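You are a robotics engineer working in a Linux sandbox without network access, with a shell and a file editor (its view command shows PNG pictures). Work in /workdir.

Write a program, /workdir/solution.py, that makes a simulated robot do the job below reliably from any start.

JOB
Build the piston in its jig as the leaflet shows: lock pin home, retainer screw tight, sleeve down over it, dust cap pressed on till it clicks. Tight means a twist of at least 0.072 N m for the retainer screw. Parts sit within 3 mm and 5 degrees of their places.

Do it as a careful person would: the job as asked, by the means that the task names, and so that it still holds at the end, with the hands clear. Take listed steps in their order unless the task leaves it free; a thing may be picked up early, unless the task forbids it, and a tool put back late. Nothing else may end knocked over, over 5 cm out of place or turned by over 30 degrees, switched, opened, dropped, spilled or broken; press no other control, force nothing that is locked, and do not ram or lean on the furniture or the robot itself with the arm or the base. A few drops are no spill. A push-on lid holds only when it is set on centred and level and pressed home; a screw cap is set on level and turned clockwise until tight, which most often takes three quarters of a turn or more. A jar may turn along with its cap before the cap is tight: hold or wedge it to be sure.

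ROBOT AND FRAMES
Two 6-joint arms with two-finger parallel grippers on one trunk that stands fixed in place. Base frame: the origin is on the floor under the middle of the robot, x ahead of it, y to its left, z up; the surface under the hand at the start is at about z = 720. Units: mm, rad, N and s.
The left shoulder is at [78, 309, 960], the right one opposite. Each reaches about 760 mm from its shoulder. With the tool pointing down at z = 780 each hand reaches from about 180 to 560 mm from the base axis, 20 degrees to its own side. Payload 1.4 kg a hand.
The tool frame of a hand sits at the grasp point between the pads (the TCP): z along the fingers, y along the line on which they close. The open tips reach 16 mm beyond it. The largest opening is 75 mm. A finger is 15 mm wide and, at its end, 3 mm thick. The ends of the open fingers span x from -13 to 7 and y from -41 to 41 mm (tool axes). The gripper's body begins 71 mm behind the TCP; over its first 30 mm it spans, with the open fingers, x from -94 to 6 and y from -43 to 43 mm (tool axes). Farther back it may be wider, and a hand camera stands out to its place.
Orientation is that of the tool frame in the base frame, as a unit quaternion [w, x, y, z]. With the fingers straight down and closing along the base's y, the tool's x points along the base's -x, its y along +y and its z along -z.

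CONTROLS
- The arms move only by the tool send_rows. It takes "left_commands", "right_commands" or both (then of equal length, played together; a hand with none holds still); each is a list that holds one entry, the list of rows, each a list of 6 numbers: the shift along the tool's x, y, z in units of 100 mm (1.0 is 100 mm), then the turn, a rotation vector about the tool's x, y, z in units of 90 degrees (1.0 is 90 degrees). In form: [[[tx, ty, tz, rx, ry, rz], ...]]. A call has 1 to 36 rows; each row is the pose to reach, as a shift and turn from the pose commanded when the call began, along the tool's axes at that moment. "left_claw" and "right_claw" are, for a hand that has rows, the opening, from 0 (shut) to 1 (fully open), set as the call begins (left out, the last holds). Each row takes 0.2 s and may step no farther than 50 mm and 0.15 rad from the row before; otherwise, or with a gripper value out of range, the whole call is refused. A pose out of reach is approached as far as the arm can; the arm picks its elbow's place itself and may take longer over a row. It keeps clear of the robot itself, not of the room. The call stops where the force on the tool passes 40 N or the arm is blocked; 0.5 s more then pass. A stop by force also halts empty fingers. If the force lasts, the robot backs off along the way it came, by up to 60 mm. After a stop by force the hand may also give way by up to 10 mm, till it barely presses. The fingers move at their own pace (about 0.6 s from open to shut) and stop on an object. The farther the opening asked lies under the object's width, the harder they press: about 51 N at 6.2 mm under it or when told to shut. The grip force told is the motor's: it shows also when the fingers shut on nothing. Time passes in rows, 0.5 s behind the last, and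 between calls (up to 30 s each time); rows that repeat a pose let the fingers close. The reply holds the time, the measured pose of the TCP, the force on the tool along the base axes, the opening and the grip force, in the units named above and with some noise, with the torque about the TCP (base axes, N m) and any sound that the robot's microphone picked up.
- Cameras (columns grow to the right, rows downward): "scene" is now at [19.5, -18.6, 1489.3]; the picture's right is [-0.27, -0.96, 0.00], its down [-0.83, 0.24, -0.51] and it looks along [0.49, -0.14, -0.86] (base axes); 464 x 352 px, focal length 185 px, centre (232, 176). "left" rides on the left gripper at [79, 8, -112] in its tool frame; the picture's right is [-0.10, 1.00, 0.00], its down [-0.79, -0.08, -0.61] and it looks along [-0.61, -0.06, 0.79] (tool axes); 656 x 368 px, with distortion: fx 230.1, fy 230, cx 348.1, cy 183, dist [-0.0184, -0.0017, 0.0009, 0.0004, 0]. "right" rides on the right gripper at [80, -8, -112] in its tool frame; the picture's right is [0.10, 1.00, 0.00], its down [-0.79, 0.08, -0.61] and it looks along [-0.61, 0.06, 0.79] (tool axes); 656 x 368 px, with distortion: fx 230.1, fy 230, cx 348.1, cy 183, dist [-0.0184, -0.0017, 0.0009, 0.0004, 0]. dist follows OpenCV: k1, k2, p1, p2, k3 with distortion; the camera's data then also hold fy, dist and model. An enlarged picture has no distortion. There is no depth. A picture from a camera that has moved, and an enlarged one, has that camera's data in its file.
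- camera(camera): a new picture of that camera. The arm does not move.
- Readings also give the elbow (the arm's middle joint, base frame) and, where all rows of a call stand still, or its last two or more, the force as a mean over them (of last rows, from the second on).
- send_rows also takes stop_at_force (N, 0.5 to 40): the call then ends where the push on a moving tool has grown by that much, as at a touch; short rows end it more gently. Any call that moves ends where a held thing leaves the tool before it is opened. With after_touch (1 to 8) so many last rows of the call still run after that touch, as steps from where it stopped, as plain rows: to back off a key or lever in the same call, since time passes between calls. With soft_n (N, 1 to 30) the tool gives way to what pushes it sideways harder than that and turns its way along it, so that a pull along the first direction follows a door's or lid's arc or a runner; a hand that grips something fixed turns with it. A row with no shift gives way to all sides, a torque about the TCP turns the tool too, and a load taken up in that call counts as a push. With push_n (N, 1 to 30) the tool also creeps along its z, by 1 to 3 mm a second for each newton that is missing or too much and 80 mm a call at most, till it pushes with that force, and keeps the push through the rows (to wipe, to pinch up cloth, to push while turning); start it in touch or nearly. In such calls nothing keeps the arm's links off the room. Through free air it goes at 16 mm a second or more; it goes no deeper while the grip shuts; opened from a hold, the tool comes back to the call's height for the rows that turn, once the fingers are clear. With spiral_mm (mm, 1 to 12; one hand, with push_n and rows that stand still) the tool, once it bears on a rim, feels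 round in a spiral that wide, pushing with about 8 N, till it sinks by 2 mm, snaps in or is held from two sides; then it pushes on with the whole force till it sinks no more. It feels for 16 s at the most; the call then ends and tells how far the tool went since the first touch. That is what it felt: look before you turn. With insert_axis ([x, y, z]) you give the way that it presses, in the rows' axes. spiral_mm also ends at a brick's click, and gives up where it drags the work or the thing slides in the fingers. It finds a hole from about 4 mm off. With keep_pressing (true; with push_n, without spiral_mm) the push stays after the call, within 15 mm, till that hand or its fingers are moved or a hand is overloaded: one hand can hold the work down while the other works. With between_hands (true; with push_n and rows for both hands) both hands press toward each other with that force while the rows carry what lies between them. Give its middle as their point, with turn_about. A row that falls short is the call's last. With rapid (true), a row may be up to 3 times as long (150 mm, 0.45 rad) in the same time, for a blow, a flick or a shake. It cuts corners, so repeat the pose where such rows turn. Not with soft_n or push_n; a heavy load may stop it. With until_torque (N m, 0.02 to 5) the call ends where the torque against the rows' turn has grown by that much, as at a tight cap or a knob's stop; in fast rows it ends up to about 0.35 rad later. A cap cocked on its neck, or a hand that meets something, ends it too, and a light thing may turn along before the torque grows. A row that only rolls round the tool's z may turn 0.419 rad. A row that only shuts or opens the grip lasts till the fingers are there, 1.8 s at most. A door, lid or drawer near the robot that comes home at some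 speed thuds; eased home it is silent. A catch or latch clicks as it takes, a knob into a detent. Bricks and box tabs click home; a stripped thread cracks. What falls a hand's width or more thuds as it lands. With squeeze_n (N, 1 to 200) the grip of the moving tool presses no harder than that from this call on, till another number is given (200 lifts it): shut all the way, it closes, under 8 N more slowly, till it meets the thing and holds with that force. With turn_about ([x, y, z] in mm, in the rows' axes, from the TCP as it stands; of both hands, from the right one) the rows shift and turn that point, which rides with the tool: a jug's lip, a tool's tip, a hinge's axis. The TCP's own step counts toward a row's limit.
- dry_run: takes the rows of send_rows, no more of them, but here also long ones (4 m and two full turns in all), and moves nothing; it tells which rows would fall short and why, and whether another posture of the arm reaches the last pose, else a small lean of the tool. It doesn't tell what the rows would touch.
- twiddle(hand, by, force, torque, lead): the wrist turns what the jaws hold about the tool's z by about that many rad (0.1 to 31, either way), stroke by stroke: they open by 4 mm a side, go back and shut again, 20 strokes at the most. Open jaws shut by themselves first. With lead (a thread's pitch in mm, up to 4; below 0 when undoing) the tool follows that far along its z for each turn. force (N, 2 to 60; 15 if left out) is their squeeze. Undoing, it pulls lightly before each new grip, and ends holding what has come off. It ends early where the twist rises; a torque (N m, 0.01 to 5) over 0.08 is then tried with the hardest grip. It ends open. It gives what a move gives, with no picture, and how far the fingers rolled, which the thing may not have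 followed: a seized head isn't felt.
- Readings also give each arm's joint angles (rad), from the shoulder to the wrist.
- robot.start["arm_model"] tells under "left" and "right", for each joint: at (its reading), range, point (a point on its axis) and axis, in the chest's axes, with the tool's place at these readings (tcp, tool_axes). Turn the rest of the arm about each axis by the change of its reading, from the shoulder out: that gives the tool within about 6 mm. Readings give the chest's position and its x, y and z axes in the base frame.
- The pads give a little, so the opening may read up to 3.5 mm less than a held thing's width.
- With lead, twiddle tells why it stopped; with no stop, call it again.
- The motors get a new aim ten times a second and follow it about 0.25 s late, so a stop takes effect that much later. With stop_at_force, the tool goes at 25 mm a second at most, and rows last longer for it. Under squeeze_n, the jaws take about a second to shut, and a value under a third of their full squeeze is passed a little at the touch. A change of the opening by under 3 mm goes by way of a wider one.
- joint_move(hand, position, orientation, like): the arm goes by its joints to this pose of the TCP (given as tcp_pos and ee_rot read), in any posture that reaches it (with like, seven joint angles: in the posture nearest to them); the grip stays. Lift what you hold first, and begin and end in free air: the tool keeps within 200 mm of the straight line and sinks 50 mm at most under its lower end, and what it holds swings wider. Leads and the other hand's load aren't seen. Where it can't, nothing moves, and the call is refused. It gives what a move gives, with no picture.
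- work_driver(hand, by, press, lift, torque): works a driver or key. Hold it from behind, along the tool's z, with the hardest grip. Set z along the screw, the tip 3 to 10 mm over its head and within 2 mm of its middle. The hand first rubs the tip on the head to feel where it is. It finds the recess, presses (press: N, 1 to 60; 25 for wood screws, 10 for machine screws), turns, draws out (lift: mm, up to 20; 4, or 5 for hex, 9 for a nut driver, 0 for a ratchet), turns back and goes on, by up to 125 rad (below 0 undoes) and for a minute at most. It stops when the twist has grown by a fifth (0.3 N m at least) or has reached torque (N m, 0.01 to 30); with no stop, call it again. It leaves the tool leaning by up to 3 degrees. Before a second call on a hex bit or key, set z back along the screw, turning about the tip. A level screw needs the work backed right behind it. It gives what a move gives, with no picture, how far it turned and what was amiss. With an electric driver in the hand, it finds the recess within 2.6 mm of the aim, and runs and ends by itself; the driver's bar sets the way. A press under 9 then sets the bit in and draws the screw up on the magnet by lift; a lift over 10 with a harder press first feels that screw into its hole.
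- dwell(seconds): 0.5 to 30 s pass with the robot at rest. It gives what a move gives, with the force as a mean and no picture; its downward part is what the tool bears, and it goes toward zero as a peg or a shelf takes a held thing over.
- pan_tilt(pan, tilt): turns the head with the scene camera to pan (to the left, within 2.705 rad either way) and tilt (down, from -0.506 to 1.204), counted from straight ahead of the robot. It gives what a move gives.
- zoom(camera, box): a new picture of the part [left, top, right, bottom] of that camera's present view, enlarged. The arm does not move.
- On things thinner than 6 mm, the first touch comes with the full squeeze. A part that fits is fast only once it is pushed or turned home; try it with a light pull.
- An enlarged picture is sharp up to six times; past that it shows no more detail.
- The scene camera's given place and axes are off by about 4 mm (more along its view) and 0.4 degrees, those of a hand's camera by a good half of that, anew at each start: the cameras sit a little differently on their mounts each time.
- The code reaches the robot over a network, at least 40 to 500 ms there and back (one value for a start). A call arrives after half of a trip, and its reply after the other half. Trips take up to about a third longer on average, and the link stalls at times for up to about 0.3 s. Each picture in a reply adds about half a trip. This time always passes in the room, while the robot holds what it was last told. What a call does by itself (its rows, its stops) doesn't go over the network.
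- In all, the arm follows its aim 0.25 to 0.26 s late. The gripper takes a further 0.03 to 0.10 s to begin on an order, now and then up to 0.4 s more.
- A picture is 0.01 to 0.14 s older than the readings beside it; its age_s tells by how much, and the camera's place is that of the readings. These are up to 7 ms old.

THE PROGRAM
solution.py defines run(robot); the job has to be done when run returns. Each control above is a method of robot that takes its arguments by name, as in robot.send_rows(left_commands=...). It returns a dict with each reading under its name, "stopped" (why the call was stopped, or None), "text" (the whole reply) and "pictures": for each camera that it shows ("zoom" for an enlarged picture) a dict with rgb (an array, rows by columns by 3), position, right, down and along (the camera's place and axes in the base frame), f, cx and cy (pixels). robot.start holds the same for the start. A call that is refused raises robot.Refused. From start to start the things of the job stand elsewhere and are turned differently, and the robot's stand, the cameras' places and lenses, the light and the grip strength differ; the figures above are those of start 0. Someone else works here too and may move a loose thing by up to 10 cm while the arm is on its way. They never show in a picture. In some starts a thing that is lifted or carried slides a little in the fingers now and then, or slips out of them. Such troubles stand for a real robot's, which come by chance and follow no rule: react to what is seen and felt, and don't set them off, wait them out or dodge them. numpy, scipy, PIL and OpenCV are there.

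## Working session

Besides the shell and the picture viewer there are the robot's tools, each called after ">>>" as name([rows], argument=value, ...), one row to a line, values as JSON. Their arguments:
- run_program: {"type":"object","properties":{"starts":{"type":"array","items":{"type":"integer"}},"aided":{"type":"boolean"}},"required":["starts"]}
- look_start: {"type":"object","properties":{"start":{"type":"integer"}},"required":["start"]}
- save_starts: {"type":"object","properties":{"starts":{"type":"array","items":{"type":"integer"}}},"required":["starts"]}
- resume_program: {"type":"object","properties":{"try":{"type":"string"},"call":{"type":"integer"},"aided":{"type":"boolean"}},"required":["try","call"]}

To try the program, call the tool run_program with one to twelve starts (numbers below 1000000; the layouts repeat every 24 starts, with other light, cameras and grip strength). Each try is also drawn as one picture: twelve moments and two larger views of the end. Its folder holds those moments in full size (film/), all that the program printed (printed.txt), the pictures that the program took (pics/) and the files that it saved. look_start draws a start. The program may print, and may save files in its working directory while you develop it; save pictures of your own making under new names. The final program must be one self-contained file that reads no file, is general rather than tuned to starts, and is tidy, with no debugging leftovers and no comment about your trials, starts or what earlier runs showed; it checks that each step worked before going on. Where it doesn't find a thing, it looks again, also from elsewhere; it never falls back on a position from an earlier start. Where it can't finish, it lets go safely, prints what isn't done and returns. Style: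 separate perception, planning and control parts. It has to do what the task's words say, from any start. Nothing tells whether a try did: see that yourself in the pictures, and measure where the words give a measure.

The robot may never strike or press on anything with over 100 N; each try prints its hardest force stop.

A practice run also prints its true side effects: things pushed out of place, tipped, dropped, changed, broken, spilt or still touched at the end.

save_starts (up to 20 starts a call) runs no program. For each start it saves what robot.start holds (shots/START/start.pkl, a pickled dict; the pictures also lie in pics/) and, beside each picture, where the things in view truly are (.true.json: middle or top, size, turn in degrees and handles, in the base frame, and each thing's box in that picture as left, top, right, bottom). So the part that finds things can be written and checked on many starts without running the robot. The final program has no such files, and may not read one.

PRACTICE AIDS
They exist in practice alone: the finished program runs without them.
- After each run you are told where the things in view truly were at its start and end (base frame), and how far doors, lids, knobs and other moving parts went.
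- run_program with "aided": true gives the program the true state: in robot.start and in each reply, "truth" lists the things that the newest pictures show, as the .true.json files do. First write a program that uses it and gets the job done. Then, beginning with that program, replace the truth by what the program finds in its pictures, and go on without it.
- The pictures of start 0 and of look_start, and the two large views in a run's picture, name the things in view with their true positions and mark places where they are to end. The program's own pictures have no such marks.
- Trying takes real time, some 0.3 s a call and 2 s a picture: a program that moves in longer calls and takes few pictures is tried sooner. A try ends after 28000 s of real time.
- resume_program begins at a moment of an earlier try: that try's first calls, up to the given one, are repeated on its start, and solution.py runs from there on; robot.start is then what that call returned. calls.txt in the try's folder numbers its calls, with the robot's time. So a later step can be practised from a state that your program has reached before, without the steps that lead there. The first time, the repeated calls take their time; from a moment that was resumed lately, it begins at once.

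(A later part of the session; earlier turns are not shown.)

>>> run_program(starts=[25,26,27,29,30,31,32,35], aided=true)

```text
start 25: the program ran to its end; ended at 884 s after 403 calls; force stops 0; side effects: none; picture: runs/030_start25/film.png
truly, at the start (base frame, mm): piston rod middle [450.0, -199.0, 736.0], turned 14.0 degrees; lock pin middle [430.0, -258.0, 729.0], turned 67.0 degrees; cup seal middle [465.0, -397.0, 745.0], turned -69.0 degrees; cup retainer middle [493.0, -472.0, 745.0], turned -69.0 degrees; flanged sleeve middle [462.0, 113.0, 746.0], turned -157.0 degrees; dust cap middle [430.0, -25.0, 730.0], turned 72.0 degrees; white seal board middle [474.0, -420.0, 733.0], turned -69.0 degrees; electric cross screwdriver middle [649.0, -450.0, 879.0], turned -90.0 degrees
truly, at the end (base frame, mm): piston rod middle [571.0, -201.0, 773.0], turned 89.0 degrees; lock pin middle [555.0, -200.0, 753.0], turned -90.0 degrees; cup retainer middle [571.0, -201.0, 813.0], turned -29.0 degrees; flanged sleeve middle [462.0, 113.0, 746.0], turned -157.0 degrees; retainer screw middle [750.0, -308.0, 723.0], turned -3.0 degrees; dust cap middle [430.0, -25.0, 730.0], turned 72.0 degrees; white seal board middle [474.0, -420.0, 733.0], turned -69.0 degrees; electric cross screwdriver middle [649.0, -450.0, 879.0], turned -90.0 degrees; way bar (green end pushed in: it drives in; red: o middle [644.0, -450.0, 828.0], slid to 5.0 (shut -5.0, open 5.0); electric cross screwdriver shaft middle [650.0, -450.0, 775.0], turned to -0.0 degrees (shut 0.0, open 360.0)
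truly, parts that move: way bar (green end pushed in: it drives in; red: o slides from -5 (shut) to 5 (open) mm: 5 at the start, 5 to 5 on the way, 5 at the end; electric cross screwdriver shaft turns from 0 (shut) to 360 (open) degrees: -0 at the start, -0 to -0 on the way, -0 at the end
 [ 0.11 -0.57  1.53] rot [-0.15 -0.11  0.03]
[350 733s] advance (-0.3,) off [ 0.15 -2.04  2.13] rot [-0.13 -0.13 -0.1 ]
   [reply 351] stopped in row 7 (right hand): the held thing left the tool; the commanded pose is now the measured one heard None False
screw: the right arm was stopped: stopped in row 7 (right hand): the held thing left the tool; the commanded pose is now the measured one
[355 740s] jaws r 0.4 -> 0.4
[356 742s] line r off [1.93 0.1  1.39] rot [-0.06 -0.76 -0.02]
[363 748s] likely screw [[755.0, -310.0, 735.0], [765.0, -315.0, 724.0], [743.0, -303.0, 739.0], [494.0, -473.0, 735.0], [549.0, -203.0, 735.0]]
[364 758s] jaws r 75.0 -> 74.8
[366 765s] examine screw right {'fallen': True} 0.51 at [ 762.18 -314.18  723.62] [-0.    0.97  0.26] moved [  7.39  -3.88 -11.59] turn [  5.1    2.69 -48.08] dz 1.1 scores [0.3  0.51 0.29 0.44]
screw: no hand can get at the screw
[373 777s] likely screw [[755.0, -310.0, 735.0], [765.0, -315.0, 724.0], [743.0, -303.0, 739.0], [502.0, -466.0, 735.0], [492.0, -478.0, 728.0]]
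[375 793s] examine screw right {'fallen': True} 0.48 at [ 759.72 -317.62  723.69] [-0.1   0.98  0.19] moved [  4.94  -7.28 -11.52] turn [  0.42   1.89 -41.93] dz 2.8 scores [0.35 0.38 0.3  0.34]
screw: no hand can get at the screw
[382 806s] likely screw [[755.0, -310.0, 735.0], [766.0, -314.0, 724.0], [742.0, -303.0, 739.0], [502.0, -466.0, 735.0], [487.0, -468.0, 739.0]]
[384 819s] examine screw right {'fallen': True} 0.5 at [ 759.71 -315.32  723.62] [0.06 0.98 0.18] moved [  4.77  -4.89 -11.55] turn [  0.77   1.13 -51.58] dz -2.3 scores [0.29 0.5  0.   0.43]
screw: no hand can get at the screw
[391 832s] likely screw [[755.0, -310.0, 735.0], [765.0, -315.0, 724.0], [742.0, -303.0, 739.0], [487.0, -468.0, 739.0], [502.0, -466.0, 735.0]]
[393 845s] examine screw right {'fallen': True} 0.58 at [ 760.75 -317.28  724.2 ] [-0.05  0.96  0.26] moved [  5.92  -6.95 -11.02] turn [  4.3    4.83 -44.87] dz 4.4 scores [0.34 0.45 0.34 0.41]
screw: no hand can get at the screw
[400 857s] likely screw [[755.0, -310.0, 735.0], [765.0, -315.0, 724.0], [742.0, -303.0, 739.0], [497.0, -474.0, 735.0], [487.0, -468.0, 739.0]]
[402 872s] examine screw right {'fallen': True} 0.59 at [ 761.02 -316.45  724.24] [-0.06  0.96  0.27] moved [  6.12  -6.08 -10.91] turn [  4.87   4.81 -44.12] dz -0.4 scores [0.28 0.46 0.29 0.49]
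screw: no hand can get at the screw
FAILED screw the screw is not home after 6 tries
MOUNTED ['jig', 'rod', 'pin', 'seal', 'retainer'] t 884

start 26: the program ran to its end; ended at 1617 s after 711 calls; force stops 0; side effects: none; picture: runs/030_start26/film.png
truly, at the start (base frame, mm): piston rod middle [633.0, -2.0, 741.0], turned 125.0 degrees; lock pin middle [550.0, 127.0, 729.0], turned 91.0 degrees; cup seal middle [412.0, -380.0, 745.0], turned -120.0 degrees; cup retainer middle [372.0, -449.0, 745.0], turned -120.0 degrees; flanged sleeve middle [540.0, 279.0, 746.0], turned -120.0 degrees; retainer screw middle [427.0, -265.0, 728.0], turned -9.0 degrees; dust cap middle [248.0, -12.0, 730.0], turned -77.0 degrees; electric cross screwdriver middle [549.0, -400.0, 879.0], turned -90.0 degrees; white seal board middle [400.0, -401.0, 733.0], turned -120.0 degrees; way bar (green end pushed in: it drives in; red: o middle [544.0, -400.0, 828.0], slid to 5.0 (shut -5.0, open 5.0); piston fork middle [530.0, 50.0, 758.0], turned -90.0 degrees; electric cross screwdriver shaft middle [550.0, -400.0, 775.0], turned to -0.0 degrees (shut 0.0, open 360.0)
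truly, at the end (base frame, mm): piston rod middle [470.0, -150.0, 773.0], turned 89.0 degrees; lock pin middle [454.0, -149.0, 753.0], turned -90.0 degrees; cup seal middle [470.0, -149.0, 810.0], turned -85.0 degrees; cup retainer middle [470.0, -150.0, 813.0], turned -82.0 degrees; flanged sleeve middle [470.0, -149.0, 804.0], turned -130.0 degrees; retainer screw middle [470.0, -150.0, 813.0], turned -80.0 degrees; dust cap middle [470.0, -149.0, 835.0], turned -138.0 degrees; white seal board middle [400.0, -401.0, 733.0], turned -120.0 degrees; electric cross screwdriver middle [549.0, -400.0, 879.0], turned -90.0 degrees; way bar (green end pushed in: it drives in; red: o middle [544.0, -400.0, 828.0], slid to 5.0 (shut -5.0, open 5.0); electric cross screwdriver shaft middle [550.0, -400.0, 775.0], turned to -0.0 degrees (shut 0.0, open 360.0)
truly, parts that move: way bar (green end pushed in: it drives in; red: o slides from -5 (shut) to 5 (open) mm: 5 at the start, 5 to 5 on the way, 5 at the end; electric cross screwdriver shaft turns from 0 (shut) to 360 (open) degrees: -0 at the start, -0 to -0 on the way, -0 at the end
0s]   reg right 0.70 [-0.11 -0.44 -0.29  0.01  0.05 -0.14]
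[677 1530s]   reg left 0.72 [ 0.22 -0.13  0.   -0.03 -0.05 -0.02]
[678 1530s]   seated sleeve edges [0.47 0.53] at [-0.18  0.76 57.8 ] axis [ 0.04 -0.06 57.3 ]
[678 1530s]   load cap 2 edges [0.49 0.63] change [-1.48 -0.41  0.02] [ 0.16 -0.1  -0.66] w 20.3
[678 1530s] measure cap tip [-0.31  0.38  1.7 ] axis [-0.68  0.57] spin -49.9
[680 1538s] jaws r 31.8 -> 31.3
[681 1542s] line r off [-0.52 -0.64 -2.2 ] rot [-0.01  0.23 -0.14]
[682 1542s]   reg right 0.69 [ 0.25 -0.37  0.14  0.01 -0.02 -0.06]
[684 1542s]   reg left 0.73 [ 0.05  0.17 -0.29  0.   -0.01 -0.01]
[685 1542s] inspect cap score 0.44 edges 0.53 worst 0.51 col 0.73 [ -0.13   0.52   1.67  -0.53  -1.75 -49.88] misfit [1.67 0.53 1.77]
[685 1542s] push right cost 1.4 z [ 0.18  0.04 -0.98] y [-0.35  0.94 -0.03] lever [0.04]
[687 1552s] jaws r 0 -> 0.0
[689 1554s]   reg right 0.65 [-1.16  2.42 -0.87  0.24  0.18  0.35]
[692 1562s] line_up True lead 1 miss [ 0.15  0.38 -0.15 -0.24 -0.2   0.27]
[693 1564s]   lean F 0.0 off [ 1.42 -0.05  3.44] rot [ 0.09 -0.55  0.26] read [-0.3 -0.5  0.8]
[694 1566s]   lean F 0.0 off [ 0.43 -0.76  1.56] rot [-0.03  0.   -0.72] read [-0.2 -0.2  1.9]
[695 1568s]   lean F 0.0 off [ 0.38 -0.47  5.58] rot [-0.05 -0.02 -0.01] read [-1.2  0.1  5. ]
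[696 1569s]   lean F 1.2 off [ 1.02 -1.39  3.29] rot [-0.06 -0.07 -0.22] read [ 0.6 -1.6  7. ]
[697 1573s]   lean F 2.1 off [0.18 0.11 3.18] rot [-0.05 -0.05 -1.33] read [ 0.1 -1.5  7.1]
[698 1576s]   lean F 2.1 off [-0.16 -0.19  3.28] rot [0.03 0.11 0.56] read [ 0.8 -0.9  6.8]
[699 1580s]   lean F 3.1 off [-0.07  0.35  3.21] rot [ 0.03  0.03 -1.59] read [ 3.9 -0.4  7.8]
[700 1584s]   lean F 4.5 off [-0.28 -0.1   2.75] rot [0.08 0.18 0.6 ] read [ 0.2 -0.8 10.1]
[701 1587s]   lean F 6.7 off [-0.27  0.03  2.37] rot [ 0.08  0.13 -1.55] read [-0.8 -0.7 10.5]
   [reply 702] None heard snap False
[702 1590s]   lean F 6.7 off [ 0.51 -1.3   2.75] rot [-0.1   0.06  0.42] read [ 0.4 -1.4 11.3]
[702 1590s] feed None left 7.8
[704 1594s] line r off [-0.45 -0.04 -1.51] rot [-0.05  0.33 -0.93]
[706 1602s]   reg right 0.77 [ 0.37 -0.75  0.73 -0.1  -0.08  0.07]
[708 1602s]   reg left 0.77 [-1.62 -0.06 -1.44  0.03  0.27 -0.03]
[709 1602s] inspect cap score 0.34 edges 0.42 worst 0.41 col 0.71 [ -0.24   0.46   0.91   0.1   -1.06 -49.88] misfit [0.91 0.52 1.04]
== checkpoint cap call 709 t 1602 cpu 282
== real 2076
MOUNTED ['jig', 'rod', 'pin', 'seal', 'retainer', 'screw', 'sleeve', 'cap'] t 1617

start 27: the program ran to its end; ended at 1787 s after 712 calls; force stops 0; side effects: none; picture: runs/030_start27/film.png
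truly, at the start (base frame, mm): piston rod middle [428.0, 29.0, 739.0], turned -142.0 degrees; lock pin middle [393.0, -13.0, 729.0], turned 160.0 degrees; cup seal middle [458.0, -172.0, 745.0], turned -82.0 degrees; cup retainer middle [469.0, -251.0, 745.0], turned -82.0 degrees; flanged sleeve middle [315.0, 54.0, 746.0], turned 95.0 degrees; retainer screw middle [298.0, -9.0, 728.0], turned -170.0 degrees; dust cap middle [627.0, 117.0, 730.0], turned -73.0 degrees; electric cross screwdriver middle [599.0, -200.0, 879.0], turned -90.0 degrees; piston fork middle [580.0, 250.0, 758.0], turned -90.0 degrees; white seal board middle [461.0, -196.0, 733.0], turned -82.0 degrees; way bar (green end pushed in: it drives in; red: o middle [594.0, -200.0, 828.0], slid to 5.0 (shut -5.0, open 5.0); electric cross screwdriver shaft middle [600.0, -200.0, 775.0], turned to -0.0 degrees (shut 0.0, open 360.0)
truly, at the end (base frame, mm): piston rod middle [520.0, 50.0, 773.0], turned 88.0 degrees; lock pin middle [505.0, 50.0, 753.0], turned -89.0 degrees; cup seal middle [520.0, 50.0, 810.0], turned -67.0 degrees; cup retainer middle [520.0, 51.0, 813.0], turned -61.0 degrees; flanged sleeve middle [520.0, 50.0, 804.0], turned -69.0 degrees; retainer screw middle [520.0, 50.0, 813.0], turned 140.0 degrees; dust cap middle [520.0, 50.0, 835.0], turned -77.0 degrees; white seal board middle [461.0, -196.0, 733.0], turned -82.0 degrees; electric cross screwdriver middle [599.0, -200.0, 879.0], turned -90.0 degrees; way bar (green end pushed in: it drives in; red: o middle [594.0, -200.0, 828.0], slid to 5.0 (shut -5.0, open 5.0)
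truly, parts that move: way bar (green end pushed in: it drives in; red: o slides from -5 (shut) to 5 (open) mm: 5 at the start, 5 to 5 on the way, 5 at the end; electric cross screwdriver shaft turns from 0 (shut) to 360 (open) degrees: -0 at the start, -0 to -0 on the way, -0 at the end
0.34]
[673 1686s]   reg left 0.67 [ 0.51 -0.15  1.02 -0.06 -0.1   0.02]
[675 1686s]   reg right 0.63 [ 0.45  0.26 -0.09  0.03 -0.04 -0.01]
[676 1686s]   seated sleeve edges [0.57 0.35] at [-0.15 -0.7  57.82] axis [-0.1  0.1 57.3]
[676 1686s]   load cap 2 edges [0.42 0.64] change [-0.04  0.11  0.01] [ 0.14 -0.16 -0.2 ] w 20.2
[676 1686s] measure cap tip [-0.08  0.13  2.58] axis [ 0.15 -0.  ] spin -39.6
[678 1692s] jaws l 31.8 -> 32.1
[679 1695s] line l off [-0.2   0.38 -1.63] rot [0.21 0.47 0.04]
[680 1695s]   reg left 0.72 [ 0.54  0.49  0.07 -0.01 -0.03  0.11]
[682 1695s]   reg right 0.62 [ 0.27  0.17 -0.2   0.01 -0.02 -0.01]
[683 1695s] inspect cap score 0.44 edges 0.50 worst 0.33 col 0.84 [  0.39   0.46   2.44   0.31  -0.25 -39.65] misfit [2.44 0.6  0.39]
[683 1695s] push left cost 1.8 z [ 0.33 -0.11 -0.94] y [0.33 0.94 0.01] lever [0.34]
[685 1707s] jaws l 0 -> 0.0
[687 1711s]   reg left 0.72 [-0.15 -1.16 -0.71 -0.08 -0.01 -0.18]
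[693 1727s] line_up True lead 1 miss [-0.22  0.06  0.22 -0.06  0.05 -0.31]
[694 1729s]   lean F 0.0 off [-0.08 -0.81 -0.29] rot [ 0.03 -0.12 -0.36] read [-5.4  2.8 -1.2]
[695 1731s]   lean F 0.0 off [ 1.96 -1.17  5.15] rot [-0.25 -0.43  0.16] read [ 1.2 -0.2  4.8]
[696 1733s]   lean F 1.2 off [ 1.28 -1.52  2.78] rot [-0.1  -0.36 -0.16] read [ 1.1 -1.5  5.8]
[697 1736s]   lean F 2.1 off [0.49 0.53 2.23] rot [ 0.28 -0.07 -0.6 ] read [-2.9  1.3  3.6]
[698 1740s]   lean F 2.0 off [ 0.52 -0.88  3.77] rot [-0.03 -0.15  0.62] read [-1.1  0.1  7. ]
[699 1743s]   lean F 2.1 off [0.99 0.41 3.88] rot [ 0.29 -0.21 -1.03] read [-0.1 -1.7  7.2]
[700 1747s]   lean F 3.1 off [-0.26 -0.9   3.56] rot [-0.11  0.06  0.48] read [ 0.9 -0.9  8.1]
[701 1750s]   lean F 4.5 off [0.19 0.85 3.37] rot [ 0.32 -0.03 -0.91] read [ 0.  -0.9  7.3]
[702 1754s]   lean F 6.7 off [-1.84 -0.49  2.58] rot [0.16 0.3  0.66] read [-1.6 -0.1 10.2]
   [reply 703] None heard snap False
[703 1758s]   lean F 9.9 off [-0.54  1.53  1.01] rot [ 0.51  0.13 -0.77] read [ 1.7 -1.7 13.4]
[703 1758s] feed None left 6.7
[705 1762s] line l off [ 0.65 -0.56 -0.56] rot [-0.27 -0.24  0.01]
[707 1771s]   reg left 0.66 [-0.8  -0.39 -0.12 -0.05  0.1  -0.05]
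[709 1771s]   reg right 0.64 [-0.9  -0.51 -1.44 -0.12  0.14  0.  ]
[710 1771s] inspect cap score 0.40 edges 0.48 worst 0.34 col 0.79 [  0.57   0.16   0.52   0.05   0.2  -39.66] misfit [0.52 0.59 0.2 ]
== checkpoint cap call 710 t 1771 cpu 323
== real 2080
MOUNTED ['jig', 'rod', 'pin', 'seal', 'retainer', 'screw', 'sleeve', 'cap'] t 1787

start 29: the program ran to its end; ended at 1683 s after 674 calls; force stops 0; side effects: none; picture: runs/030_start29/film.png
truly, at the start (base frame, mm): piston rod middle [572.0, -141.0, 741.0], turned -155.0 degrees; lock pin middle [378.0, -38.0, 731.0], turned -34.0 degrees; cup seal middle [424.0, -391.0, 745.0], turned -67.0 degrees; cup retainer middle [455.0, -465.0, 745.0], turned -67.0 degrees; flanged sleeve middle [395.0, 120.0, 746.0], turned 153.0 degrees; retainer screw middle [301.0, -193.0, 728.0], turned 20.0 degrees; dust cap middle [573.0, 170.0, 730.0], turned -87.0 degrees; electric cross screwdriver middle [549.0, -400.0, 879.0], turned -90.0 degrees; way bar (green end pushed in: it drives in; red: o middle [544.0, -400.0, 828.0], slid to 5.0 (shut -5.0, open 5.0); white seal board middle [434.0, -414.0, 733.0], turned -67.0 degrees; electric cross screwdriver shaft middle [550.0, -400.0, 775.0], turned to -0.0 degrees (shut 0.0, open 360.0); piston fork middle [530.0, 50.0, 758.0], turned -90.0 degrees
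truly, at the end (base frame, mm): piston rod middle [470.0, -150.0, 773.0], turned 88.0 degrees; lock pin middle [455.0, -150.0, 753.0], turned -91.0 degrees; flanged sleeve middle [471.0, -150.0, 804.0], turned 115.0 degrees; retainer screw middle [470.0, -150.0, 813.0], turned -90.0 degrees; dust cap middle [471.0, -150.0, 835.0], turned -122.0 degrees; electric cross screwdriver middle [549.0, -400.0, 879.0], turned -90.0 degrees; white seal board middle [434.0, -414.0, 733.0], turned -67.0 degrees; way bar (green end pushed in: it drives in; red: o middle [544.0, -400.0, 828.0], slid to 5.0 (shut -5.0, open 5.0); electric cross screwdriver shaft middle [550.0, -400.0, 775.0], turned to -0.0 degrees (shut 0.0, open 360.0)
truly, parts that move: way bar (green end pushed in: it drives in; red: o slides from -5 (shut) to 5 (open) mm: 5 at the start, 5 to 5 on the way, 5 at the end; electric cross screwdriver shaft turns from 0 (shut) to 360 (open) degrees: -0 at the start, -0 to -0 on the way, -0 at the end
   lean F 0.0 off [ 0.7  -1.08  0.79] rot [-0.03  0.15 -0.06] read [ 3.3 -3.6  3.2]
[639 1591s] feed None left -0.2
[641 1592s]   reg left 0.68 [-0.64  0.5  -1.3   0.1   0.11 -0.04]
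[643 1592s]   reg right 0.73 [ 0.16 -0.2  -0.05 -0.05 -0.08  0.05]
[644 1592s]   seated sleeve edges [0.63 0.45] at [ 0.07  0.13 57.94] axis [-0.   -0.08 57.3 ]
[644 1592s]   load cap 2 edges [0.5  0.53] change [ 0.14  0.11 -0.01] [-0.1   0.41  0.2 ] w 20.4
[644 1592s] measure cap tip [0.89 0.14 1.66] axis [0.01 0.26] spin -0.1
[646 1600s] jaws l 31.8 -> 31.5
[647 1603s] line l off [ -1.39   2.13 -13.02] rot [0.98 0.92 0.01]
[648 1603s]   reg left 0.65 [ 0.4  -0.6   0.83 -0.11 -0.07 -0.01]
[650 1603s]   reg right 0.73 [-0.03  0.05  0.02  0.02 -0.02  0.02]
[651 1603s] inspect cap score 0.41 edges 0.51 worst 0.50 col 0.75 [ 1.01  0.34  1.64 -0.04  0.48 -0.05] misfit [1.64 1.07 0.48]
[651 1603s] push right cost 1.4 z [ 0.16  0.07 -0.99] y [-0.35  0.94  0.01] lever [0.04]
[653 1617s] jaws r 0 -> 23.9
[655 1625s]   reg right 0.65 [ 1.3   1.16  1.12  0.13 -0.24 -0.2 ]
[656 1628s] line_up True lead 1 miss [-0.15  0.63 -0.05 -0.01 -0.1   0.17]
[657 1630s]   lean F 0.0 off [-0.45 -0.27  0.36] rot [0.02 0.09 0.01] read [-2.2 -1.   1. ]
[658 1632s]   lean F 0.0 off [-0.42 -0.62  3.63] rot [-0.01  0.19 -0.14] read [1.9 0.9 6.6]
[659 1634s]   lean F 0.0 off [-0.47 -0.24  5.78] rot [ 0.    0.16 -0.05] read [2.8 0.4 8.9]
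[660 1636s]   lean F 1.2 off [-0.38 -0.55  3.78] rot [-0.04  0.15 -0.  ] read [ 1.1 -1.3  8.5]
[661 1640s]   lean F 2.0 off [-0.21 -0.26  3.69] rot [-0.09  0.08 -0.76] read [1.  0.4 9.6]
[662 1644s]   lean F 2.0 off [-0.12  0.02  3.61] rot [0.08 0.09 0.73] read [-0.7 -0.4  9. ]
[663 1648s]   lean F 3.0 off [-0.   -0.25  3.49] rot [-0.16  0.01 -1.39] read [-1.4 -1.4  9.5]
[664 1651s]   lean F 4.5 off [0.   0.07 3.18] rot [0.16 0.06 0.72] read [-0.8 -1.5 11.3]
   [reply 665] None heard snap False
[665 1655s]   lean F 6.7 off [-0.38 -0.53  2.18] rot [-0.26  0.02 -1.47] read [-2.5 -1.6 11. ]
[665 1655s] feed None left 8.1
[667 1659s] line r off [-0.53 -0.21 -5.28] rot [-0.2   0.78  0.07]
[669 1668s]   reg right 0.72 [-0.64 -1.11  0.27 -0.12  0.08 -0.05]
[671 1668s]   reg left 0.79 [-0.99 -1.65 -1.17 -0.02 -0.19 -0.31]
[672 1668s] inspect cap score 0.38 edges 0.46 worst 0.43 col 0.76 [ 0.29  0.17  0.7  -0.48  0.62 -0.02] misfit [0.7  0.33 0.78]
== checkpoint cap call 672 t 1668 cpu 247
== real 1977
MOUNTED ['jig', 'rod', 'pin', 'seal', 'retainer', 'screw', 'sleeve', 'cap'] t 1683

start 30: the program ran to its end; ended at 1857 s after 752 calls; force stops 0; side effects: none; picture: runs/030_start30/film.png
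truly, at the start (base frame, mm): piston rod middle [519.0, -216.0, 741.0], turned -5.0 degrees; lock pin middle [343.0, -70.0, 729.0], turned 22.0 degrees; cup seal middle [295.0, -239.0, 745.0], turned -87.0 degrees; cup retainer middle [300.0, -319.0, 745.0], turned -87.0 degrees; flanged sleeve middle [327.0, 184.0, 746.0], turned -169.0 degrees; dust cap middle [570.0, 197.0, 730.0], turned -14.0 degrees; white seal board middle [297.0, -264.0, 733.0], turned -87.0 degrees; piston fork middle [530.0, 100.0, 758.0], turned -90.0 degrees; electric cross screwdriver middle [549.0, -350.0, 879.0], turned -90.0 degrees; way bar (green end pushed in: it drives in; red: o middle [544.0, -350.0, 828.0], slid to 5.0 (shut -5.0, open 5.0); electric cross screwdriver shaft middle [550.0, -350.0, 775.0], turned to -0.0 degrees (shut 0.0, open 360.0)
truly, at the end (base frame, mm): piston rod middle [470.0, -100.0, 773.0], turned -91.0 degrees; lock pin middle [455.0, -99.0, 753.0], turned -90.0 degrees; cup seal middle [470.0, -100.0, 810.0], turned -120.0 degrees; cup retainer middle [470.0, -100.0, 813.0], turned -14.0 degrees; flanged sleeve middle [471.0, -100.0, 804.0], turned 162.0 degrees; dust cap middle [471.0, -100.0, 835.0], turned -45.0 degrees; white seal board middle [297.0, -264.0, 733.0], turned -87.0 degrees; electric cross screwdriver middle [549.0, -350.0, 879.0], turned -90.0 degrees; way bar (green end pushed in: it drives in; red: o middle [544.0, -350.0, 828.0], slid to 5.0 (shut -5.0, open 5.0); electric cross screwdriver shaft middle [550.0, -350.0, 775.0], turned to -0.0 degrees (shut 0.0, open 360.0)
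truly, parts that move: way bar (green end pushed in: it drives in; red: o slides from -5 (shut) to 5 (open) mm: 5 at the start, 5 to 5 on the way, 5 at the end; electric cross screwdriver shaft turns from 0 (shut) to 360 (open) degrees: -0 at the start, -0 to -0 on the way, -0 at the end
one left 0.5
[718 1761s]   reg left 0.72 [-0.64 -0.65 -0.11 -0.04  0.05 -0.1 ]
[720 1761s]   reg right 0.78 [ 0.16 -0.1   0.08  0.01 -0.02 -0.02]
[721 1761s]   seated sleeve edges [0.42 0.45] at [ 0.02 -0.45 58.66] axis [ 0.16  0.01 57.3 ]
[721 1761s]   load cap 2 edges [0.5  0.51] change [-0.02 -0.21 -0.01] [ 0.06 -0.07 -0.05] w 20.1
[721 1761s] measure cap tip [ 0.95 -0.43  1.33] axis [-0.39 -0.11] spin -0.1
[723 1768s] jaws l 31.8 -> 32.1
[724 1771s] line l off [-0.05 -1.13 -1.9 ] rot [ 0.08  0.03 -0.08]
[725 1771s]   reg left 0.72 [ 0.31  0.01 -0.48  0.01 -0.01 -0.02]
[727 1771s]   reg right 0.79 [-0.02  0.05  0.05  0.02 -0.02  0.01]
[728 1771s] inspect cap score 0.39 edges 0.49 worst 0.45 col 0.68 [-0.12 -0.04  0.97  0.85 -0.86 -0.03] misfit [0.97 0.13 1.21]
[728 1771s] push right cost 1.4 z [ 0.17  0.09 -0.98] y [-0.48  0.88 -0.  ] lever [0.04]
[730 1784s] jaws r 0 -> 33.4
[732 1792s]   reg right 0.68 [-2.35  0.36  2.15 -0.    0.17  0.01]
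[733 1795s] line_up True lead 1 miss [-0.27  0.41 -0.15  0.18 -0.41  0.17]
[734 1797s]   lean F 0.0 off [ 1.5  -0.04 -0.13] rot [ 0.05 -0.22  0.13] read [2.7 1.4 0.5]
[735 1800s]   lean F 0.0 off [ 1.7  -0.06  4.95] rot [ 0.18 -0.46 -0.06] read [1.8 0.2 5.8]
[736 1802s]   lean F 1.2 off [1.23 0.43 2.68] rot [ 0.18 -0.39 -0.09] read [-1.3 -1.3  5.6]
[737 1805s]   lean F 2.0 off [ 0.87 -0.45  2.52] rot [ 0.05 -0.27 -0.14] read [0.4 0.7 5.6]
[738 1809s]   lean F 2.1 off [-0.46  0.31  2.36] rot [ 0.08 -0.03 -0.66] read [-0.3 -1.4  5.5]
[739 1813s]   lean F 2.0 off [0.83 0.2  4.31] rot [ 0.22 -0.29  0.73] read [ 0.9 -0.6  8.9]
[740 1816s]   lean F 3.0 off [0.03 0.17 3.85] rot [ 0.13 -0.15 -1.25] read [2.7 1.4 8.5]
[741 1820s]   lean F 4.5 off [-0.07 -0.25  3.59] rot [ 0.09 -0.07  0.67] read [ 0.5 -0.9  8.6]
[742 1824s]   lean F 6.7 off [-0.39  0.04  3.03] rot [ 0.07 -0.05 -1.12] read [ 1.7  0.4 11.9]
   [reply 743] None heard snap False
[743 1827s]   lean F 9.9 off [-0.12 -0.15  1.85] rot [ 0.09 -0.08  0.74] read [ 1.7 -0.6 12.9]
[743 1827s] feed None left 7.5
[745 1831s] line r off [-1.09 -0.96 -4.1 ] rot [-0.1   0.54 -0.47]
[747 1841s]   reg right 0.75 [ 0.51 -1.51  0.92 -0.16 -0.1   0.  ]
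[749 1841s]   reg left 0.70 [ 1.67  2.86 -0.13  0.09 -0.06  0.43]
[750 1841s] inspect cap score 0.44 edges 0.52 worst 0.50 col 0.79 [-0.16  0.24 -0.25 -0.43 -0.11  0.01] misfit [-0.25  0.29  0.45]
== checkpoint cap call 750 t 1841 cpu 331
== real 2230
MOUNTED ['jig', 'rod', 'pin', 'seal', 'retainer', 'screw', 'sleeve', 'cap'] t 1857

start 31: the program ran to its end; ended at 1907 s after 919 calls; force stops 0; side effects: none; picture: runs/030_start31/film.png
truly, at the start (base frame, mm): piston rod middle [502.0, 196.0, 741.0], turned -1.0 degrees; lock pin middle [640.0, -88.0, 729.0], turned -47.0 degrees; cup seal middle [429.0, -375.0, 745.0], turned -117.0 degrees; cup retainer middle [392.0, -446.0, 745.0], turned -117.0 degrees; flanged sleeve middle [395.0, -154.0, 746.0], turned -60.0 degrees; retainer screw middle [459.0, -54.0, 728.0], turned 104.0 degrees; dust cap middle [295.0, 48.0, 730.0], turned -81.0 degrees; white seal board middle [417.0, -398.0, 733.0], turned -117.0 degrees; electric cross screwdriver middle [599.0, -400.0, 879.0], turned -90.0 degrees; way bar (green end pushed in: it drives in; red: o middle [594.0, -400.0, 828.0], slid to 5.0 (shut -5.0, open 5.0); electric cross screwdriver shaft middle [600.0, -400.0, 775.0], turned to -0.0 degrees (shut 0.0, open 360.0); piston fork middle [580.0, 50.0, 758.0], turned -90.0 degrees
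truly, at the end (base frame, mm): piston rod middle [520.0, -150.0, 773.0], turned -90.0 degrees; lock pin middle [505.0, -149.0, 753.0], turned -90.0 degrees; cup seal middle [520.0, -150.0, 810.0], turned -108.0 degrees; cup retainer middle [520.0, -150.0, 813.0], turned -108.0 degrees; flanged sleeve middle [425.0, -181.0, 749.0], turned 33.0 degrees; retainer screw middle [511.0, -162.0, 820.0], turned -77.0 degrees; dust cap middle [295.0, 48.0, 730.0], turned -81.0 degrees; white seal board middle [417.0, -398.0, 733.0], turned -117.0 degrees; electric cross screwdriver middle [599.0, -400.0, 879.0], turned -90.0 degrees; way bar (green end pushed in: it drives in; red: o middle [594.0, -400.0, 828.0], slid to 5.0 (shut -5.0, open 5.0); electric cross screwdriver shaft middle [600.0, -400.0, 775.0], turned to -0.0 degrees (shut 0.0, open 360.0)
truly, parts that move: way bar (green end pushed in: it drives in; red: o slides from -5 (shut) to 5 (open) mm: 5 at the start, 5 to 5 on the way, 5 at the end; electric cross screwdriver shaft turns from 0 (shut) to 360 (open) degrees: -0 at the start, -0 to -0 on the way, -0 at the end
ht 0.74 [-0.27  0.35 -0.04  0.1   0.04 -0.04]
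[872 1802s] line_up True lead 1 miss [ 0.08  0.03 -0.09  0.07 -0.05  0.23]
[873 1804s] advance (0.8,) off [2.36 0.39 1.23] rot [-0.05 -0.32 -0.84]
[874 1807s] advance (1.5,) off [2.51 0.68 1.15] rot [-0.06 -0.29 -0.83]
[875 1809s] jaws r 0 -> 0.0
[876 1811s] jaws r 21.0 -> 20.7
[876 1811s] stroke 7 met None seat [-0.12  0.95]
[877 1814s] line r off [-1.11 -0.22 -0.44] rot [-0.07  0.24  0.05]
screw: the screw does not come tight
[880 1830s]   reg left 0.68 [-0.86  0.11 -1.15 -0.1   0.25  0.14]
[882 1830s]   reg right 0.67 [-1.11  0.4  -0.52  0.    0.15  0.05]
[883 1830s] inspect screw score 0.31 edges 0.35 worst 0.31 col 0.98 [-0.98 -0.24  2.7   0.4   0.46  9.33] misfit [2.7  1.01 0.61]
[883 1830s] choose_stroke right 15 tilt 30
[883 1830s] choose_stroke right 7 tilt 35
[885 1842s] jaws r 21.0 -> 20.7
[887 1849s] line r off [2.55 1.96 1.44] rot [ 0.07 -0.38  0.45]
[888 1849s]   reg right 0.67 [ 0.59  0.99  0.    0.1  -0.1   0.09]
[890 1852s] line_up True lead 1 miss [-0.75  0.1  -0.19  0.05  0.01 -0.45]
[891 1855s] advance (0.8,) off [0.91 0.04 1.1 ] rot [-0.05 -0.01  1.35]
[892 1857s] jaws r 0 -> 0.0
[893 1859s] jaws r 21.0 -> 21.2
[893 1859s] stroke 15 met None seat [-0.62  1.63]
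[895 1862s]   reg right 0.72 [ 0.   -0.26  0.07 -0.06 -0.04  0.07]
[898 1868s] line_up True lead 1 miss [-0.31  0.61  0.02 -0.1  -0.05  0.21]
[899 1870s] advance (0.8,) off [ 0.41 -0.28  0.79] rot [ 0.33  0.05 -0.59]
[900 1872s] jaws r 0 -> 0.0
[901 1874s] jaws r 21.0 -> 20.9
[901 1874s] stroke 7 met None seat [-1.09  1.27]
[903 1875s]   reg right 0.72 [-0.46  0.22 -0.33  0.08  0.09 -0.07]
[906 1881s] line_up True lead 1 miss [ 0.13 -0.3  -0.13 -0.07 -0.11  0.01]
[907 1883s] advance (0.8,) off [0.37 0.3  0.98] rot [ 0.29  0.17 -0.1 ]
[908 1885s] jaws r 0 -> 0.0
[909 1887s] jaws r 21.0 -> 20.8
[909 1887s] stroke 7 met None seat [-0.44  0.53]
[911 1889s]   reg right 0.71 [ 0.05 -0.98 -0.21 -0.04  0.02 -0.13]
[913 1892s] line_up True lead 1 miss [-0.68  0.15  0.48  0.02 -0.15  0.06]
[914 1894s] advance (0.8,) off [1.52 0.15 1.36] rot [ 0.05  0.12 -0.29]
[915 1896s] advance (1.5,) off [1.54 0.53 1.21] rot [ 0.06  0.13 -0.26]
[916 1898s] jaws r 0 -> 0.1
[917 1901s] jaws r 21.0 -> 20.8
[917 1901s] stroke 7 met None seat [-0.33  0.75]
[918 1903s] line r off [-0.16 -0.14  1.33] rot [ 0.04 -0.04 -0.07]
screw: the screw does not come tight
FAILED screw the screw is not home after 6 tries
MOUNTED ['jig', 'rod', 'pin', 'seal', 'retainer'] t 1907

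start 32: the program ran to its end; ended at 1970 s after 789 calls; force stops 0; side effects: none; picture: runs/030_start32/film.png
truly, at the start (base frame, mm): piston rod middle [411.0, -120.0, 741.0], turned 59.0 degrees; lock pin middle [279.0, 3.0, 729.0], turned -142.0 degrees; cup seal middle [491.0, -382.0, 745.0], turned -104.0 degrees; cup retainer middle [471.0, -460.0, 745.0], turned -104.0 degrees; flanged sleeve middle [607.0, -59.0, 746.0], turned -84.0 degrees; dust cap middle [344.0, 227.0, 730.0], turned 65.0 degrees; electric cross screwdriver middle [599.0, -400.0, 879.0], turned -90.0 degrees; white seal board middle [484.0, -407.0, 733.0], turned -104.0 degrees; way bar (green end pushed in: it drives in; red: o middle [594.0, -400.0, 828.0], slid to 5.0 (shut -5.0, open 5.0); piston fork middle [580.0, 50.0, 758.0], turned -90.0 degrees; electric cross screwdriver shaft middle [600.0, -400.0, 775.0], turned to -0.0 degrees (shut 0.0, open 360.0)
truly, at the end (base frame, mm): piston rod middle [520.0, -150.0, 773.0], turned -92.0 degrees; lock pin middle [505.0, -150.0, 753.0], turned -91.0 degrees; cup seal middle [520.0, -150.0, 810.0], turned -78.0 degrees; cup retainer middle [520.0, -150.0, 813.0], turned -48.0 degrees; flanged sleeve middle [520.0, -151.0, 804.0], turned -123.0 degrees; dust cap middle [520.0, -151.0, 835.0], turned 19.0 degrees; white seal board middle [484.0, -407.0, 733.0], turned -104.0 degrees; electric cross screwdriver middle [599.0, -400.0, 879.0], turned -90.0 degrees; way bar (green end pushed in: it drives in; red: o middle [594.0, -400.0, 828.0], slid to 5.0 (shut -5.0, open 5.0); electric cross screwdriver shaft middle [600.0, -400.0, 775.0], turned to -0.0 degrees (shut 0.0, open 360.0)
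truly, parts that move: way bar (green end pushed in: it drives in; red: o slides from -5 (shut) to 5 (open) mm: 5 at the start, 5 to 5 on the way, 5 at the end; electric cross screwdriver shaft turns from 0 (shut) to 360 (open) degrees: -0 at the start, -0 to -0 on the way, -0 at the end
-0.22]
[756 1872s]   reg left 0.71 [ 0.35  0.07 -0.1  -0.02  0.01  0.06]
[757 1872s]   seated sleeve edges [0.48 0.54] at [ 0.29 -0.7  57.71] axis [-0.07 -0.02 57.3 ]
[757 1872s]   load cap 2 edges [0.4  0.55] change [-0.45 -0.23  0.04] [ 0.23 -0.58 -0.22] w 20.1
[757 1872s] measure cap tip [ 0.28 -0.94  1.73] axis [-0.33 -0.07] spin -40.2
[759 1882s] jaws r 31.8 -> 32.3
[760 1885s] line r off [-0.38 -0.31  2.46] rot [ 0.17 -0.3  -0.03]
[761 1885s]   reg right 0.69 [-1.72  0.07 -1.12 -0.01  0.24  0.06]
[763 1885s]   reg left 0.74 [-0.08 -0.08 -0.06 -0.02  0.03  0.  ]
[764 1885s] inspect cap score 0.41 edges 0.49 worst 0.42 col 0.79 [  0.65  -0.95   1.82   0.13   0.02 -40.15] misfit [1.82 1.15 0.13]
[764 1885s] push right cost 1.8 z [ 0.15  0.09 -0.98] y [-0.86  0.5  -0.09] lever [0.2]
[766 1899s] jaws r 0 -> 0.1
[768 1906s]   reg right 0.44 [ 1.06  1.25 -0.39  0.14 -0.16 -0.07]
[769 1908s] line r off [0.61 0.89 1.42] rot [ 0.11 -0.27  0.09]
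[769 1908s] line_up True lead 1 miss [-0.43 -0.71 -0.37 -0.05  0.14 -0.04]
[770 1910s]   lean F 0.0 off [ 0.15 -1.99  1.67] rot [-0.15  0.02 -0.17] read [-5.  -1.9 -1.1]
[771 1912s]   lean F 0.0 off [2.78 1.61 5.65] rot [ 0.26 -0.9   0.09] read [ 1.6 -0.5  0.6]
[772 1914s]   lean F 1.2 off [ 0.04 -1.02 -0.85] rot [ 0.25 -0.01 -0.11] read [-2.3 -0.8  1.6]
[773 1916s]   lean F 1.2 off [-0.83  1.3   3.59] rot [ 0.26 -0.04  0.11] read [-2.  -0.5  4.7]
[774 1920s]   lean F 2.1 off [ 0.06 -0.02  3.29] rot [-0.1  -0.36 -0.03] read [1.6 2.1 8.1]
[775 1924s]   lean F 2.1 off [0.35 0.53 3.37] rot [-0.   -0.34  0.06] read [-0.7  0.7  6.1]
[776 1927s]   lean F 3.1 off [-0.08  0.05  3.14] rot [-0.03 -0.3  -0.1 ] read [1.  1.6 7.4]
[777 1931s]   lean F 4.5 off [0.08 0.98 2.95] rot [ 0.27 -0.11  0.31] read [-3.9 -0.9  8.5]
[778 1934s]   lean F 6.7 off [0.01 0.42 2.51] rot [ 0.2  -0.19 -0.64] read [-2.4  0.7 10.5]
   [reply 779] None heard snap False
[779 1938s]   lean F 10.0 off [-0.95  0.85  1.56] rot [0.56 0.13 0.28] read [-1.4  1.5 14. ]
[779 1938s] feed None left 8.1
[781 1942s] line r off [-2.21 -0.89 -5.91] rot [-0.38  0.76  0.08]
[784 1954s]   reg right 0.70 [ 0.52  2.36  0.91  0.21 -0.15  0.26]
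[786 1954s]   reg left 0.73 [ 0.49  0.41  0.95 -0.16 -0.11  0.18]
[787 1954s] inspect cap score 0.36 edges 0.43 worst 0.42 col 0.77 [ -0.55  -0.19   0.74  -0.63   0.58 -40.15] misfit [0.74 0.58 0.84]
== checkpoint cap call 787 t 1954 cpu 361
== real 2236
MOUNTED ['jig', 'rod', 'pin', 'seal', 'retainer', 'screw', 'sleeve', 'cap'] t 1970

start 35: the program ran to its end; ended at 2000 s after 920 calls; force stops 0; side effects: none; picture: runs/030_start35/film.png
truly, at the start (base frame, mm): piston rod middle [577.0, 287.0, 741.0], turned 178.0 degrees; lock pin middle [588.0, -103.0, 729.0], turned 20.0 degrees; cup seal middle [438.0, -317.0, 745.0], turned -54.0 degrees; cup retainer middle [485.0, -382.0, 745.0], turned -54.0 degrees; flanged sleeve middle [541.0, 208.0, 746.0], turned -81.0 degrees; retainer screw middle [484.0, -209.0, 728.0], turned -90.0 degrees; dust cap middle [361.0, 222.0, 730.0], turned 54.0 degrees; white seal board middle [453.0, -338.0, 733.0], turned -54.0 degrees; electric cross screwdriver middle [599.0, -350.0, 879.0], turned -90.0 degrees; way bar (green end pushed in: it drives in; red: o middle [594.0, -350.0, 828.0], slid to 5.0 (shut -5.0, open 5.0); electric cross screwdriver shaft middle [600.0, -350.0, 775.0], turned to -0.0 degrees (shut 0.0, open 360.0)
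truly, at the end (base frame, mm): lock pin middle [505.0, -100.0, 753.0], turned -91.0 degrees; cup seal middle [520.0, -100.0, 810.0], turned -37.0 degrees; cup retainer middle [519.0, -100.0, 813.0], turned -59.0 degrees; flanged sleeve middle [519.0, -100.0, 804.0], turned -107.0 degrees; retainer screw middle [520.0, -100.0, 813.0], turned -152.0 degrees; dust cap middle [519.0, -100.0, 835.0], turned 12.0 degrees; white seal board middle [453.0, -338.0, 733.0], turned -54.0 degrees; electric cross screwdriver middle [599.0, -350.0, 879.0], turned -90.0 degrees; way bar (green end pushed in: it drives in; red: o middle [594.0, -350.0, 828.0], slid to 5.0 (shut -5.0, open 5.0); electric cross screwdriver shaft middle [600.0, -350.0, 775.0], turned to -0.0 degrees (shut 0.0, open 360.0)
truly, parts that move: way bar (green end pushed in: it drives in; red: o slides from -5 (shut) to 5 (open) mm: 5 at the start, 5 to 5 on the way, 5 at the end; electric cross screwdriver shaft turns from 0 (shut) to 360 (open) degrees: -0 at the start, -0 to -0 on the way, -0 at the end
]
[885 1907s]   reg left 0.85 [ 0.09  0.11  0.06 -0.01  0.01  0.02]
[886 1907s]   seated sleeve edges [0.47 0.41] at [-0.18  0.68 58.3 ] axis [ 0.04 -0.14 57.3 ]
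[886 1907s]   load cap 2 edges [0.33 0.61] change [ 0.28 -0.33  0.  ] [ 0.05 -0.14  0.39] w 20.3
[886 1907s] measure cap tip [0.57 0.2  2.31] axis [-0.16 -0.24] spin -10.2
[888 1916s] jaws r 31.8 -> 32.1
[889 1919s] line r off [4.   1.68 4.73] rot [ 0.26 -0.62 -0.06]
[890 1919s]   reg right 0.80 [ 0.22 -0.89 -0.04 -0.09 -0.02 -0.04]
[892 1919s]   reg left 0.84 [ 0.06  0.09  0.03 -0.01  0.    0.01]
[893 1919s] inspect cap score 0.45 edges 0.52 worst 0.37 col 0.83 [  0.9   -0.     2.07  -0.14  -0.16 -10.2 ] misfit [2.07 0.9  0.21]
[893 1919s] push right cost 1.6 z [ 0.32  0.11 -0.94] y [-0.33  0.94 -0.  ] lever [0.34]
[895 1930s] jaws r 0 -> 0.0
[897 1934s]   reg right 0.74 [ 1.28 -0.51  0.29  0.04 -0.15 -0.09]
[900 1942s] line_up True lead 1 miss [ 0.19  0.01 -0.11  0.23 -0.14  0.28]
[901 1944s]   lean F 0.0 off [3.44 2.07 0.73] rot [ 0.22 -0.64  0.12] read [-0.3  0.7  0.5]
[902 1946s]   lean F 0.0 off [4.14 2.18 3.94] rot [ 0.28 -0.93 -0.01] read [1.  0.3 2.1]
[903 1948s]   lean F 0.0 off [3.97 2.62 5.52] rot [ 0.3  -0.93  0.07] read [1.6 0.9 3.6]
[904 1950s]   lean F 1.2 off [3.72 1.98 2.75] rot [ 0.34 -0.78 -0.  ] read [-0.2  0.1  5. ]
[905 1953s]   lean F 2.2 off [2.22 0.69 2.44] rot [-0.07 -0.54 -0.04] read [3.5 1.  6.9]
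[906 1957s]   lean F 2.0 off [2.24 2.5  3.95] rot [ 0.46 -0.47 -0.13] read [0.6 0.5 6.2]
[907 1960s]   lean F 2.4 off [ 2.04 -0.7   3.6 ] rot [-0.24 -0.4   0.36] read [1.7 1.2 6.6]
[908 1964s]   lean F 3.4 off [-1.28  0.8   3.36] rot [ 0.28  0.39 -1.12] read [2.3 0.8 7.1]
[909 1967s]   lean F 4.7 off [-0.22 -1.44  3.24] rot [-0.49  0.05  0.09] read [0.5 1.3 8.3]
[910 1971s]   lean F 6.7 off [-1.63  1.23  2.79] rot [ 0.4   0.49 -0.93] read [ 1.2  0.9 10.3]
   [reply 911] None heard snap False
[911 1974s]   lean F 10.0 off [-0.57 -1.53  1.36] rot [-0.41  0.24  0.22] read [ 1.3  1.8 13.4]
[911 1974s] feed None left 6.9
[913 1978s] line r off [1.78 0.15 0.18] rot [ 0.06 -0.16 -0.45]
[915 1986s]   reg right 0.71 [-0.33 -0.16 -0.03 -0.02  0.03 -0.01]
[917 1986s]   reg left 0.79 [ 0.28  0.22 -0.75  0.08 -0.15 -0.08]
[918 1986s] inspect cap score 0.43 edges 0.49 worst 0.48 col 0.84 [ -0.15  -1.08   0.51  -1.09   0.98 -10.19] misfit [0.51 1.09 1.47]
== checkpoint cap call 918 t 1986 cpu 313
== real 2429
MOUNTED ['jig', 'rod', 'pin', 'seal', 'retainer', 'screw', 'sleeve', 'cap'] t 2000
```

```bash
cd /workdir; cat dev/p.sh; for s in 25 26 27 29 30 31 32 35; do echo "--- $s"; grep -E "^[a-z]+: |\[reply|== checkpoint|While|DRIVER" runs/030_start$s/printed.txt | sed -E 's/== checkpoint ([a-z]+) call ([0-9]+) t ([0-9]+).*/[\1 c\2 \3s]/; s/; the commanded pose.*//; s/heard None False//' | cut -c1-90 | tr '\n' '|' | cut -c1-1300; echo; done
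```

```text
#!/bin/bash
# p.sh run [from [to]] : filtered log
f=/workdir/runs/$1/printed.txt; [ -f $f ] || f=$(ls /workdir/runs/$1*/printed.txt | head -1)
grep -v -E "  reg |  load |  seated|mean force|joints allow a turn about the tool's z of:|stops so far:" $f | sed -E "s/ \[['\"].*$//" | awk -v a=${2:-0} -v b=${3:-99999} '{ if (match($0,/^\[[0-9]+ /)) n=substr($0,2,RLENGTH-2)+0; if (n>=a && n<=b) print }' | grep -v -E "${X:-NOTHING}" | cut -c1-${W:-170}
--- 25
[woken c47 155s]|[rod c132 287s]|[pin c222 481s]|[seal c282 598s]|[retainer c332 690s]|   [reply 351] stopped in row 7 (right hand): the held thing left the tool|screw: the right arm was stopped: stopped in row 7 (right hand): the held thing left the t|screw: no hand can get at the screw|screw: no hand can get at the screw|screw: no hand can get at the screw|screw: no hand can get at the screw|screw: no hand can get at the screw|

--- 26
[woken c48 160s]|[rod c106 285s]|[pin c193 485s]|[seal c236 561s]|[retainer c279 644s]|[screw c549 1248s]|   [reply 560] stopped in row 10 (left hand): the held thing left the tool|sleeve: the sleeve slipped out of the fingers|[sleeve c642 1447s]|   [reply 702] None heard snap False|[cap c709 1602s]|

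--- 27
[woken c46 159s]|[rod c112 306s]|[pin c179 456s]|[seal c222 536s]|[retainer c289 668s]|[screw c508 1256s]|sleeve: the sleeve is not to be found|sleeve: the fingers did not shut on the sleeve as they should|[sleeve c645 1615s]|   [reply 703] None heard snap False|[cap c710 1771s]|

--- 29
[woken c49 170s]|[rod c103 286s]|[pin c185 489s]|[seal c241 606s]|[retainer c288 717s]|[screw c551 1394s]|[sleeve c601 1498s]|   [reply 665] None heard snap False|[cap c672 1668s]|

--- 30
[woken c47 170s]|[rod c114 318s]|[pin c230 576s]|[seal c272 678s]|[retainer c311 770s]|[screw c555 1410s]|[sleeve c604 1516s]|   [reply 743] None heard snap False|[cap c750 1841s]|

--- 31
[woken c48 165s]|[rod c125 328s]|[pin c228 538s]|[seal c272 628s]|[retainer c489 908s]|screw: the right arm cannot reach there|screw: the right arm cannot reach there|screw: the screw does not come tight|screw: the screw does not come tight|screw: the screw does not come tight|screw: the screw does not come tight|

--- 32
[woken c48 156s]|[rod c76 220s]|   [reply 154] stopped in row 14 (right hand): the arm was blocked (hand on something outs|[pin c256 621s]|[seal c301 706s]|[retainer c354 822s]|[screw c577 1370s]|   [reply 588] stopped in row 8 (right hand): the held thing left the tool|sleeve: the sleeve slipped out of the fingers|sleeve: no hand can get at the sleeve|   [reply 624] stopped in row 12 (right hand): the held thing left the tool|sleeve: the sleeve slipped out of the fingers|[sleeve c712 1761s]|   [reply 779] None heard snap False|[cap c787 1954s]|

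--- 35
[woken c48 146s]|[rod c117 284s]|[pin c226 542s]|[seal c270 620s]|[retainer c308 698s]|[screw c715 1597s]|[sleeve c850 1820s]|   [reply 911] None heard snap False|[cap c918 1986s]|
```

```bash
cd /workdir; grep -n "checkpoint retainer" runs/030_start25/printed.txt; W=190 X="reg |load " dev/p.sh 030_start25 318 356
```

```text
253:== checkpoint retainer call 332 t 690 cpu 125
[318 677s] advance (1.0,) off [1.3  0.8  1.01] rot [-0.18 -0.23  0.78]
[319 679s]   lean F 0.0 off [1.83 1.27 3.3 ] rot [-0.15 -0.38  0.52] read [2.6 1.3 1. ]
[320 681s]   lean F 1.2 off [0.54 3.08 1.17] rot [ 0.09 -0.14  0.5 ] read [-1.8  0.1  3.3]
[320 681s] feed None left 0.2
[325 682s] measure retainer tip [0.99 0.54 3.22] axis [-0.14  0.02] spin 20.3
[327 687s] jaws r 54.2 -> 53.9
[328 690s] line r off [ 1.03 -0.02  3.52] rot [ 0.09 -0.45 -0.01]
[332 690s] inspect retainer score 0.65 edges 0.76 worst 0.76 col 0.87 [-0.33  0.2   0.06 -0.33  0.17 20.25] misfit [0.06 0.39 0.37]
== checkpoint retainer call 332 t 690 cpu 125
== real 768
[332 690s] choose screw right hold 0 seat cost 3.7 spare 18 skew 0 tilt 45 slope 0 | tilt 45 slope 0
[334 704s] jaws r 75.0 -> 75.0
[336 706s] examine screw right  0.67 at [ 716.63 -302.07  727.46] [-0. -0.  1.] moved [-1.8  0.4  0. ] turn [ 0.04 -0.12 -2.21] dz 0.8 scores [0.67]
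[337 709s] line r off [ 4.9  -0.77  6.15] rot [-0.18 -1.14 -0.02]
[338 710s] line r off [ 2.22 -1.87  4.48] rot [-0.09 -0.81 -0.21]
[339 710s] refine screw score 0.60 seen 1.00 moved [-4.09  0.46  0.  ] turn [-0.1   0.01 -0.  ] dz 0.1
[340 713s] line r off [-2.15 -1.11 -4.12] rot [-0.15  0.54 -0.01]
[341 715s] line r off [-1.26 -2.46 -0.34] rot [-0.15  0.41 -0.18]
[342 717s] line r off [-3.93 -1.04 -6.2 ] rot [-0.16  0.98 -0.05]
[343 719s] line r off [ 0.75 -1.85  0.73] rot [-0.15 -0.17 -0.13]
[344 721s] line r off [ 1.73 -2.11  4.14] rot [-0.14 -0.56 -0.1 ]
[345 723s] advance (-0.3,) off [-0.15 -2.85 -0.5 ] rot [-0.15 -0.07 -0.19]
[346 725s] line r off [ 0.08 -1.14 -0.53] rot [-0.17  0.01 -0.06]
[347 727s] line r off [-2.16 -1.92 -3.11] rot [-0.16  0.5  -0.1 ]
[348 729s] line r off [ 0.21 -2.03 -0.94] rot [-0.15  0.01 -0.15]
[349 731s] line r off [ 0.11 -0.57  1.53] rot [-0.15 -0.11  0.03]
[350 733s] advance (-0.3,) off [ 0.15 -2.04  2.13] rot [-0.13 -0.13 -0.1 ]
   [reply 351] stopped in row 7 (right hand): the held thing left the tool; the commanded pose is now the measured one heard None False
screw: the right arm was stopped: stopped in row 7 (right hand): the held thing left the tool; the commanded pose is now the measured one
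[355 740s] jaws r 0.4 -> 0.4
[356 742s] line r off [1.93 0.1  1.39] rot [-0.06 -0.76 -0.02]
```

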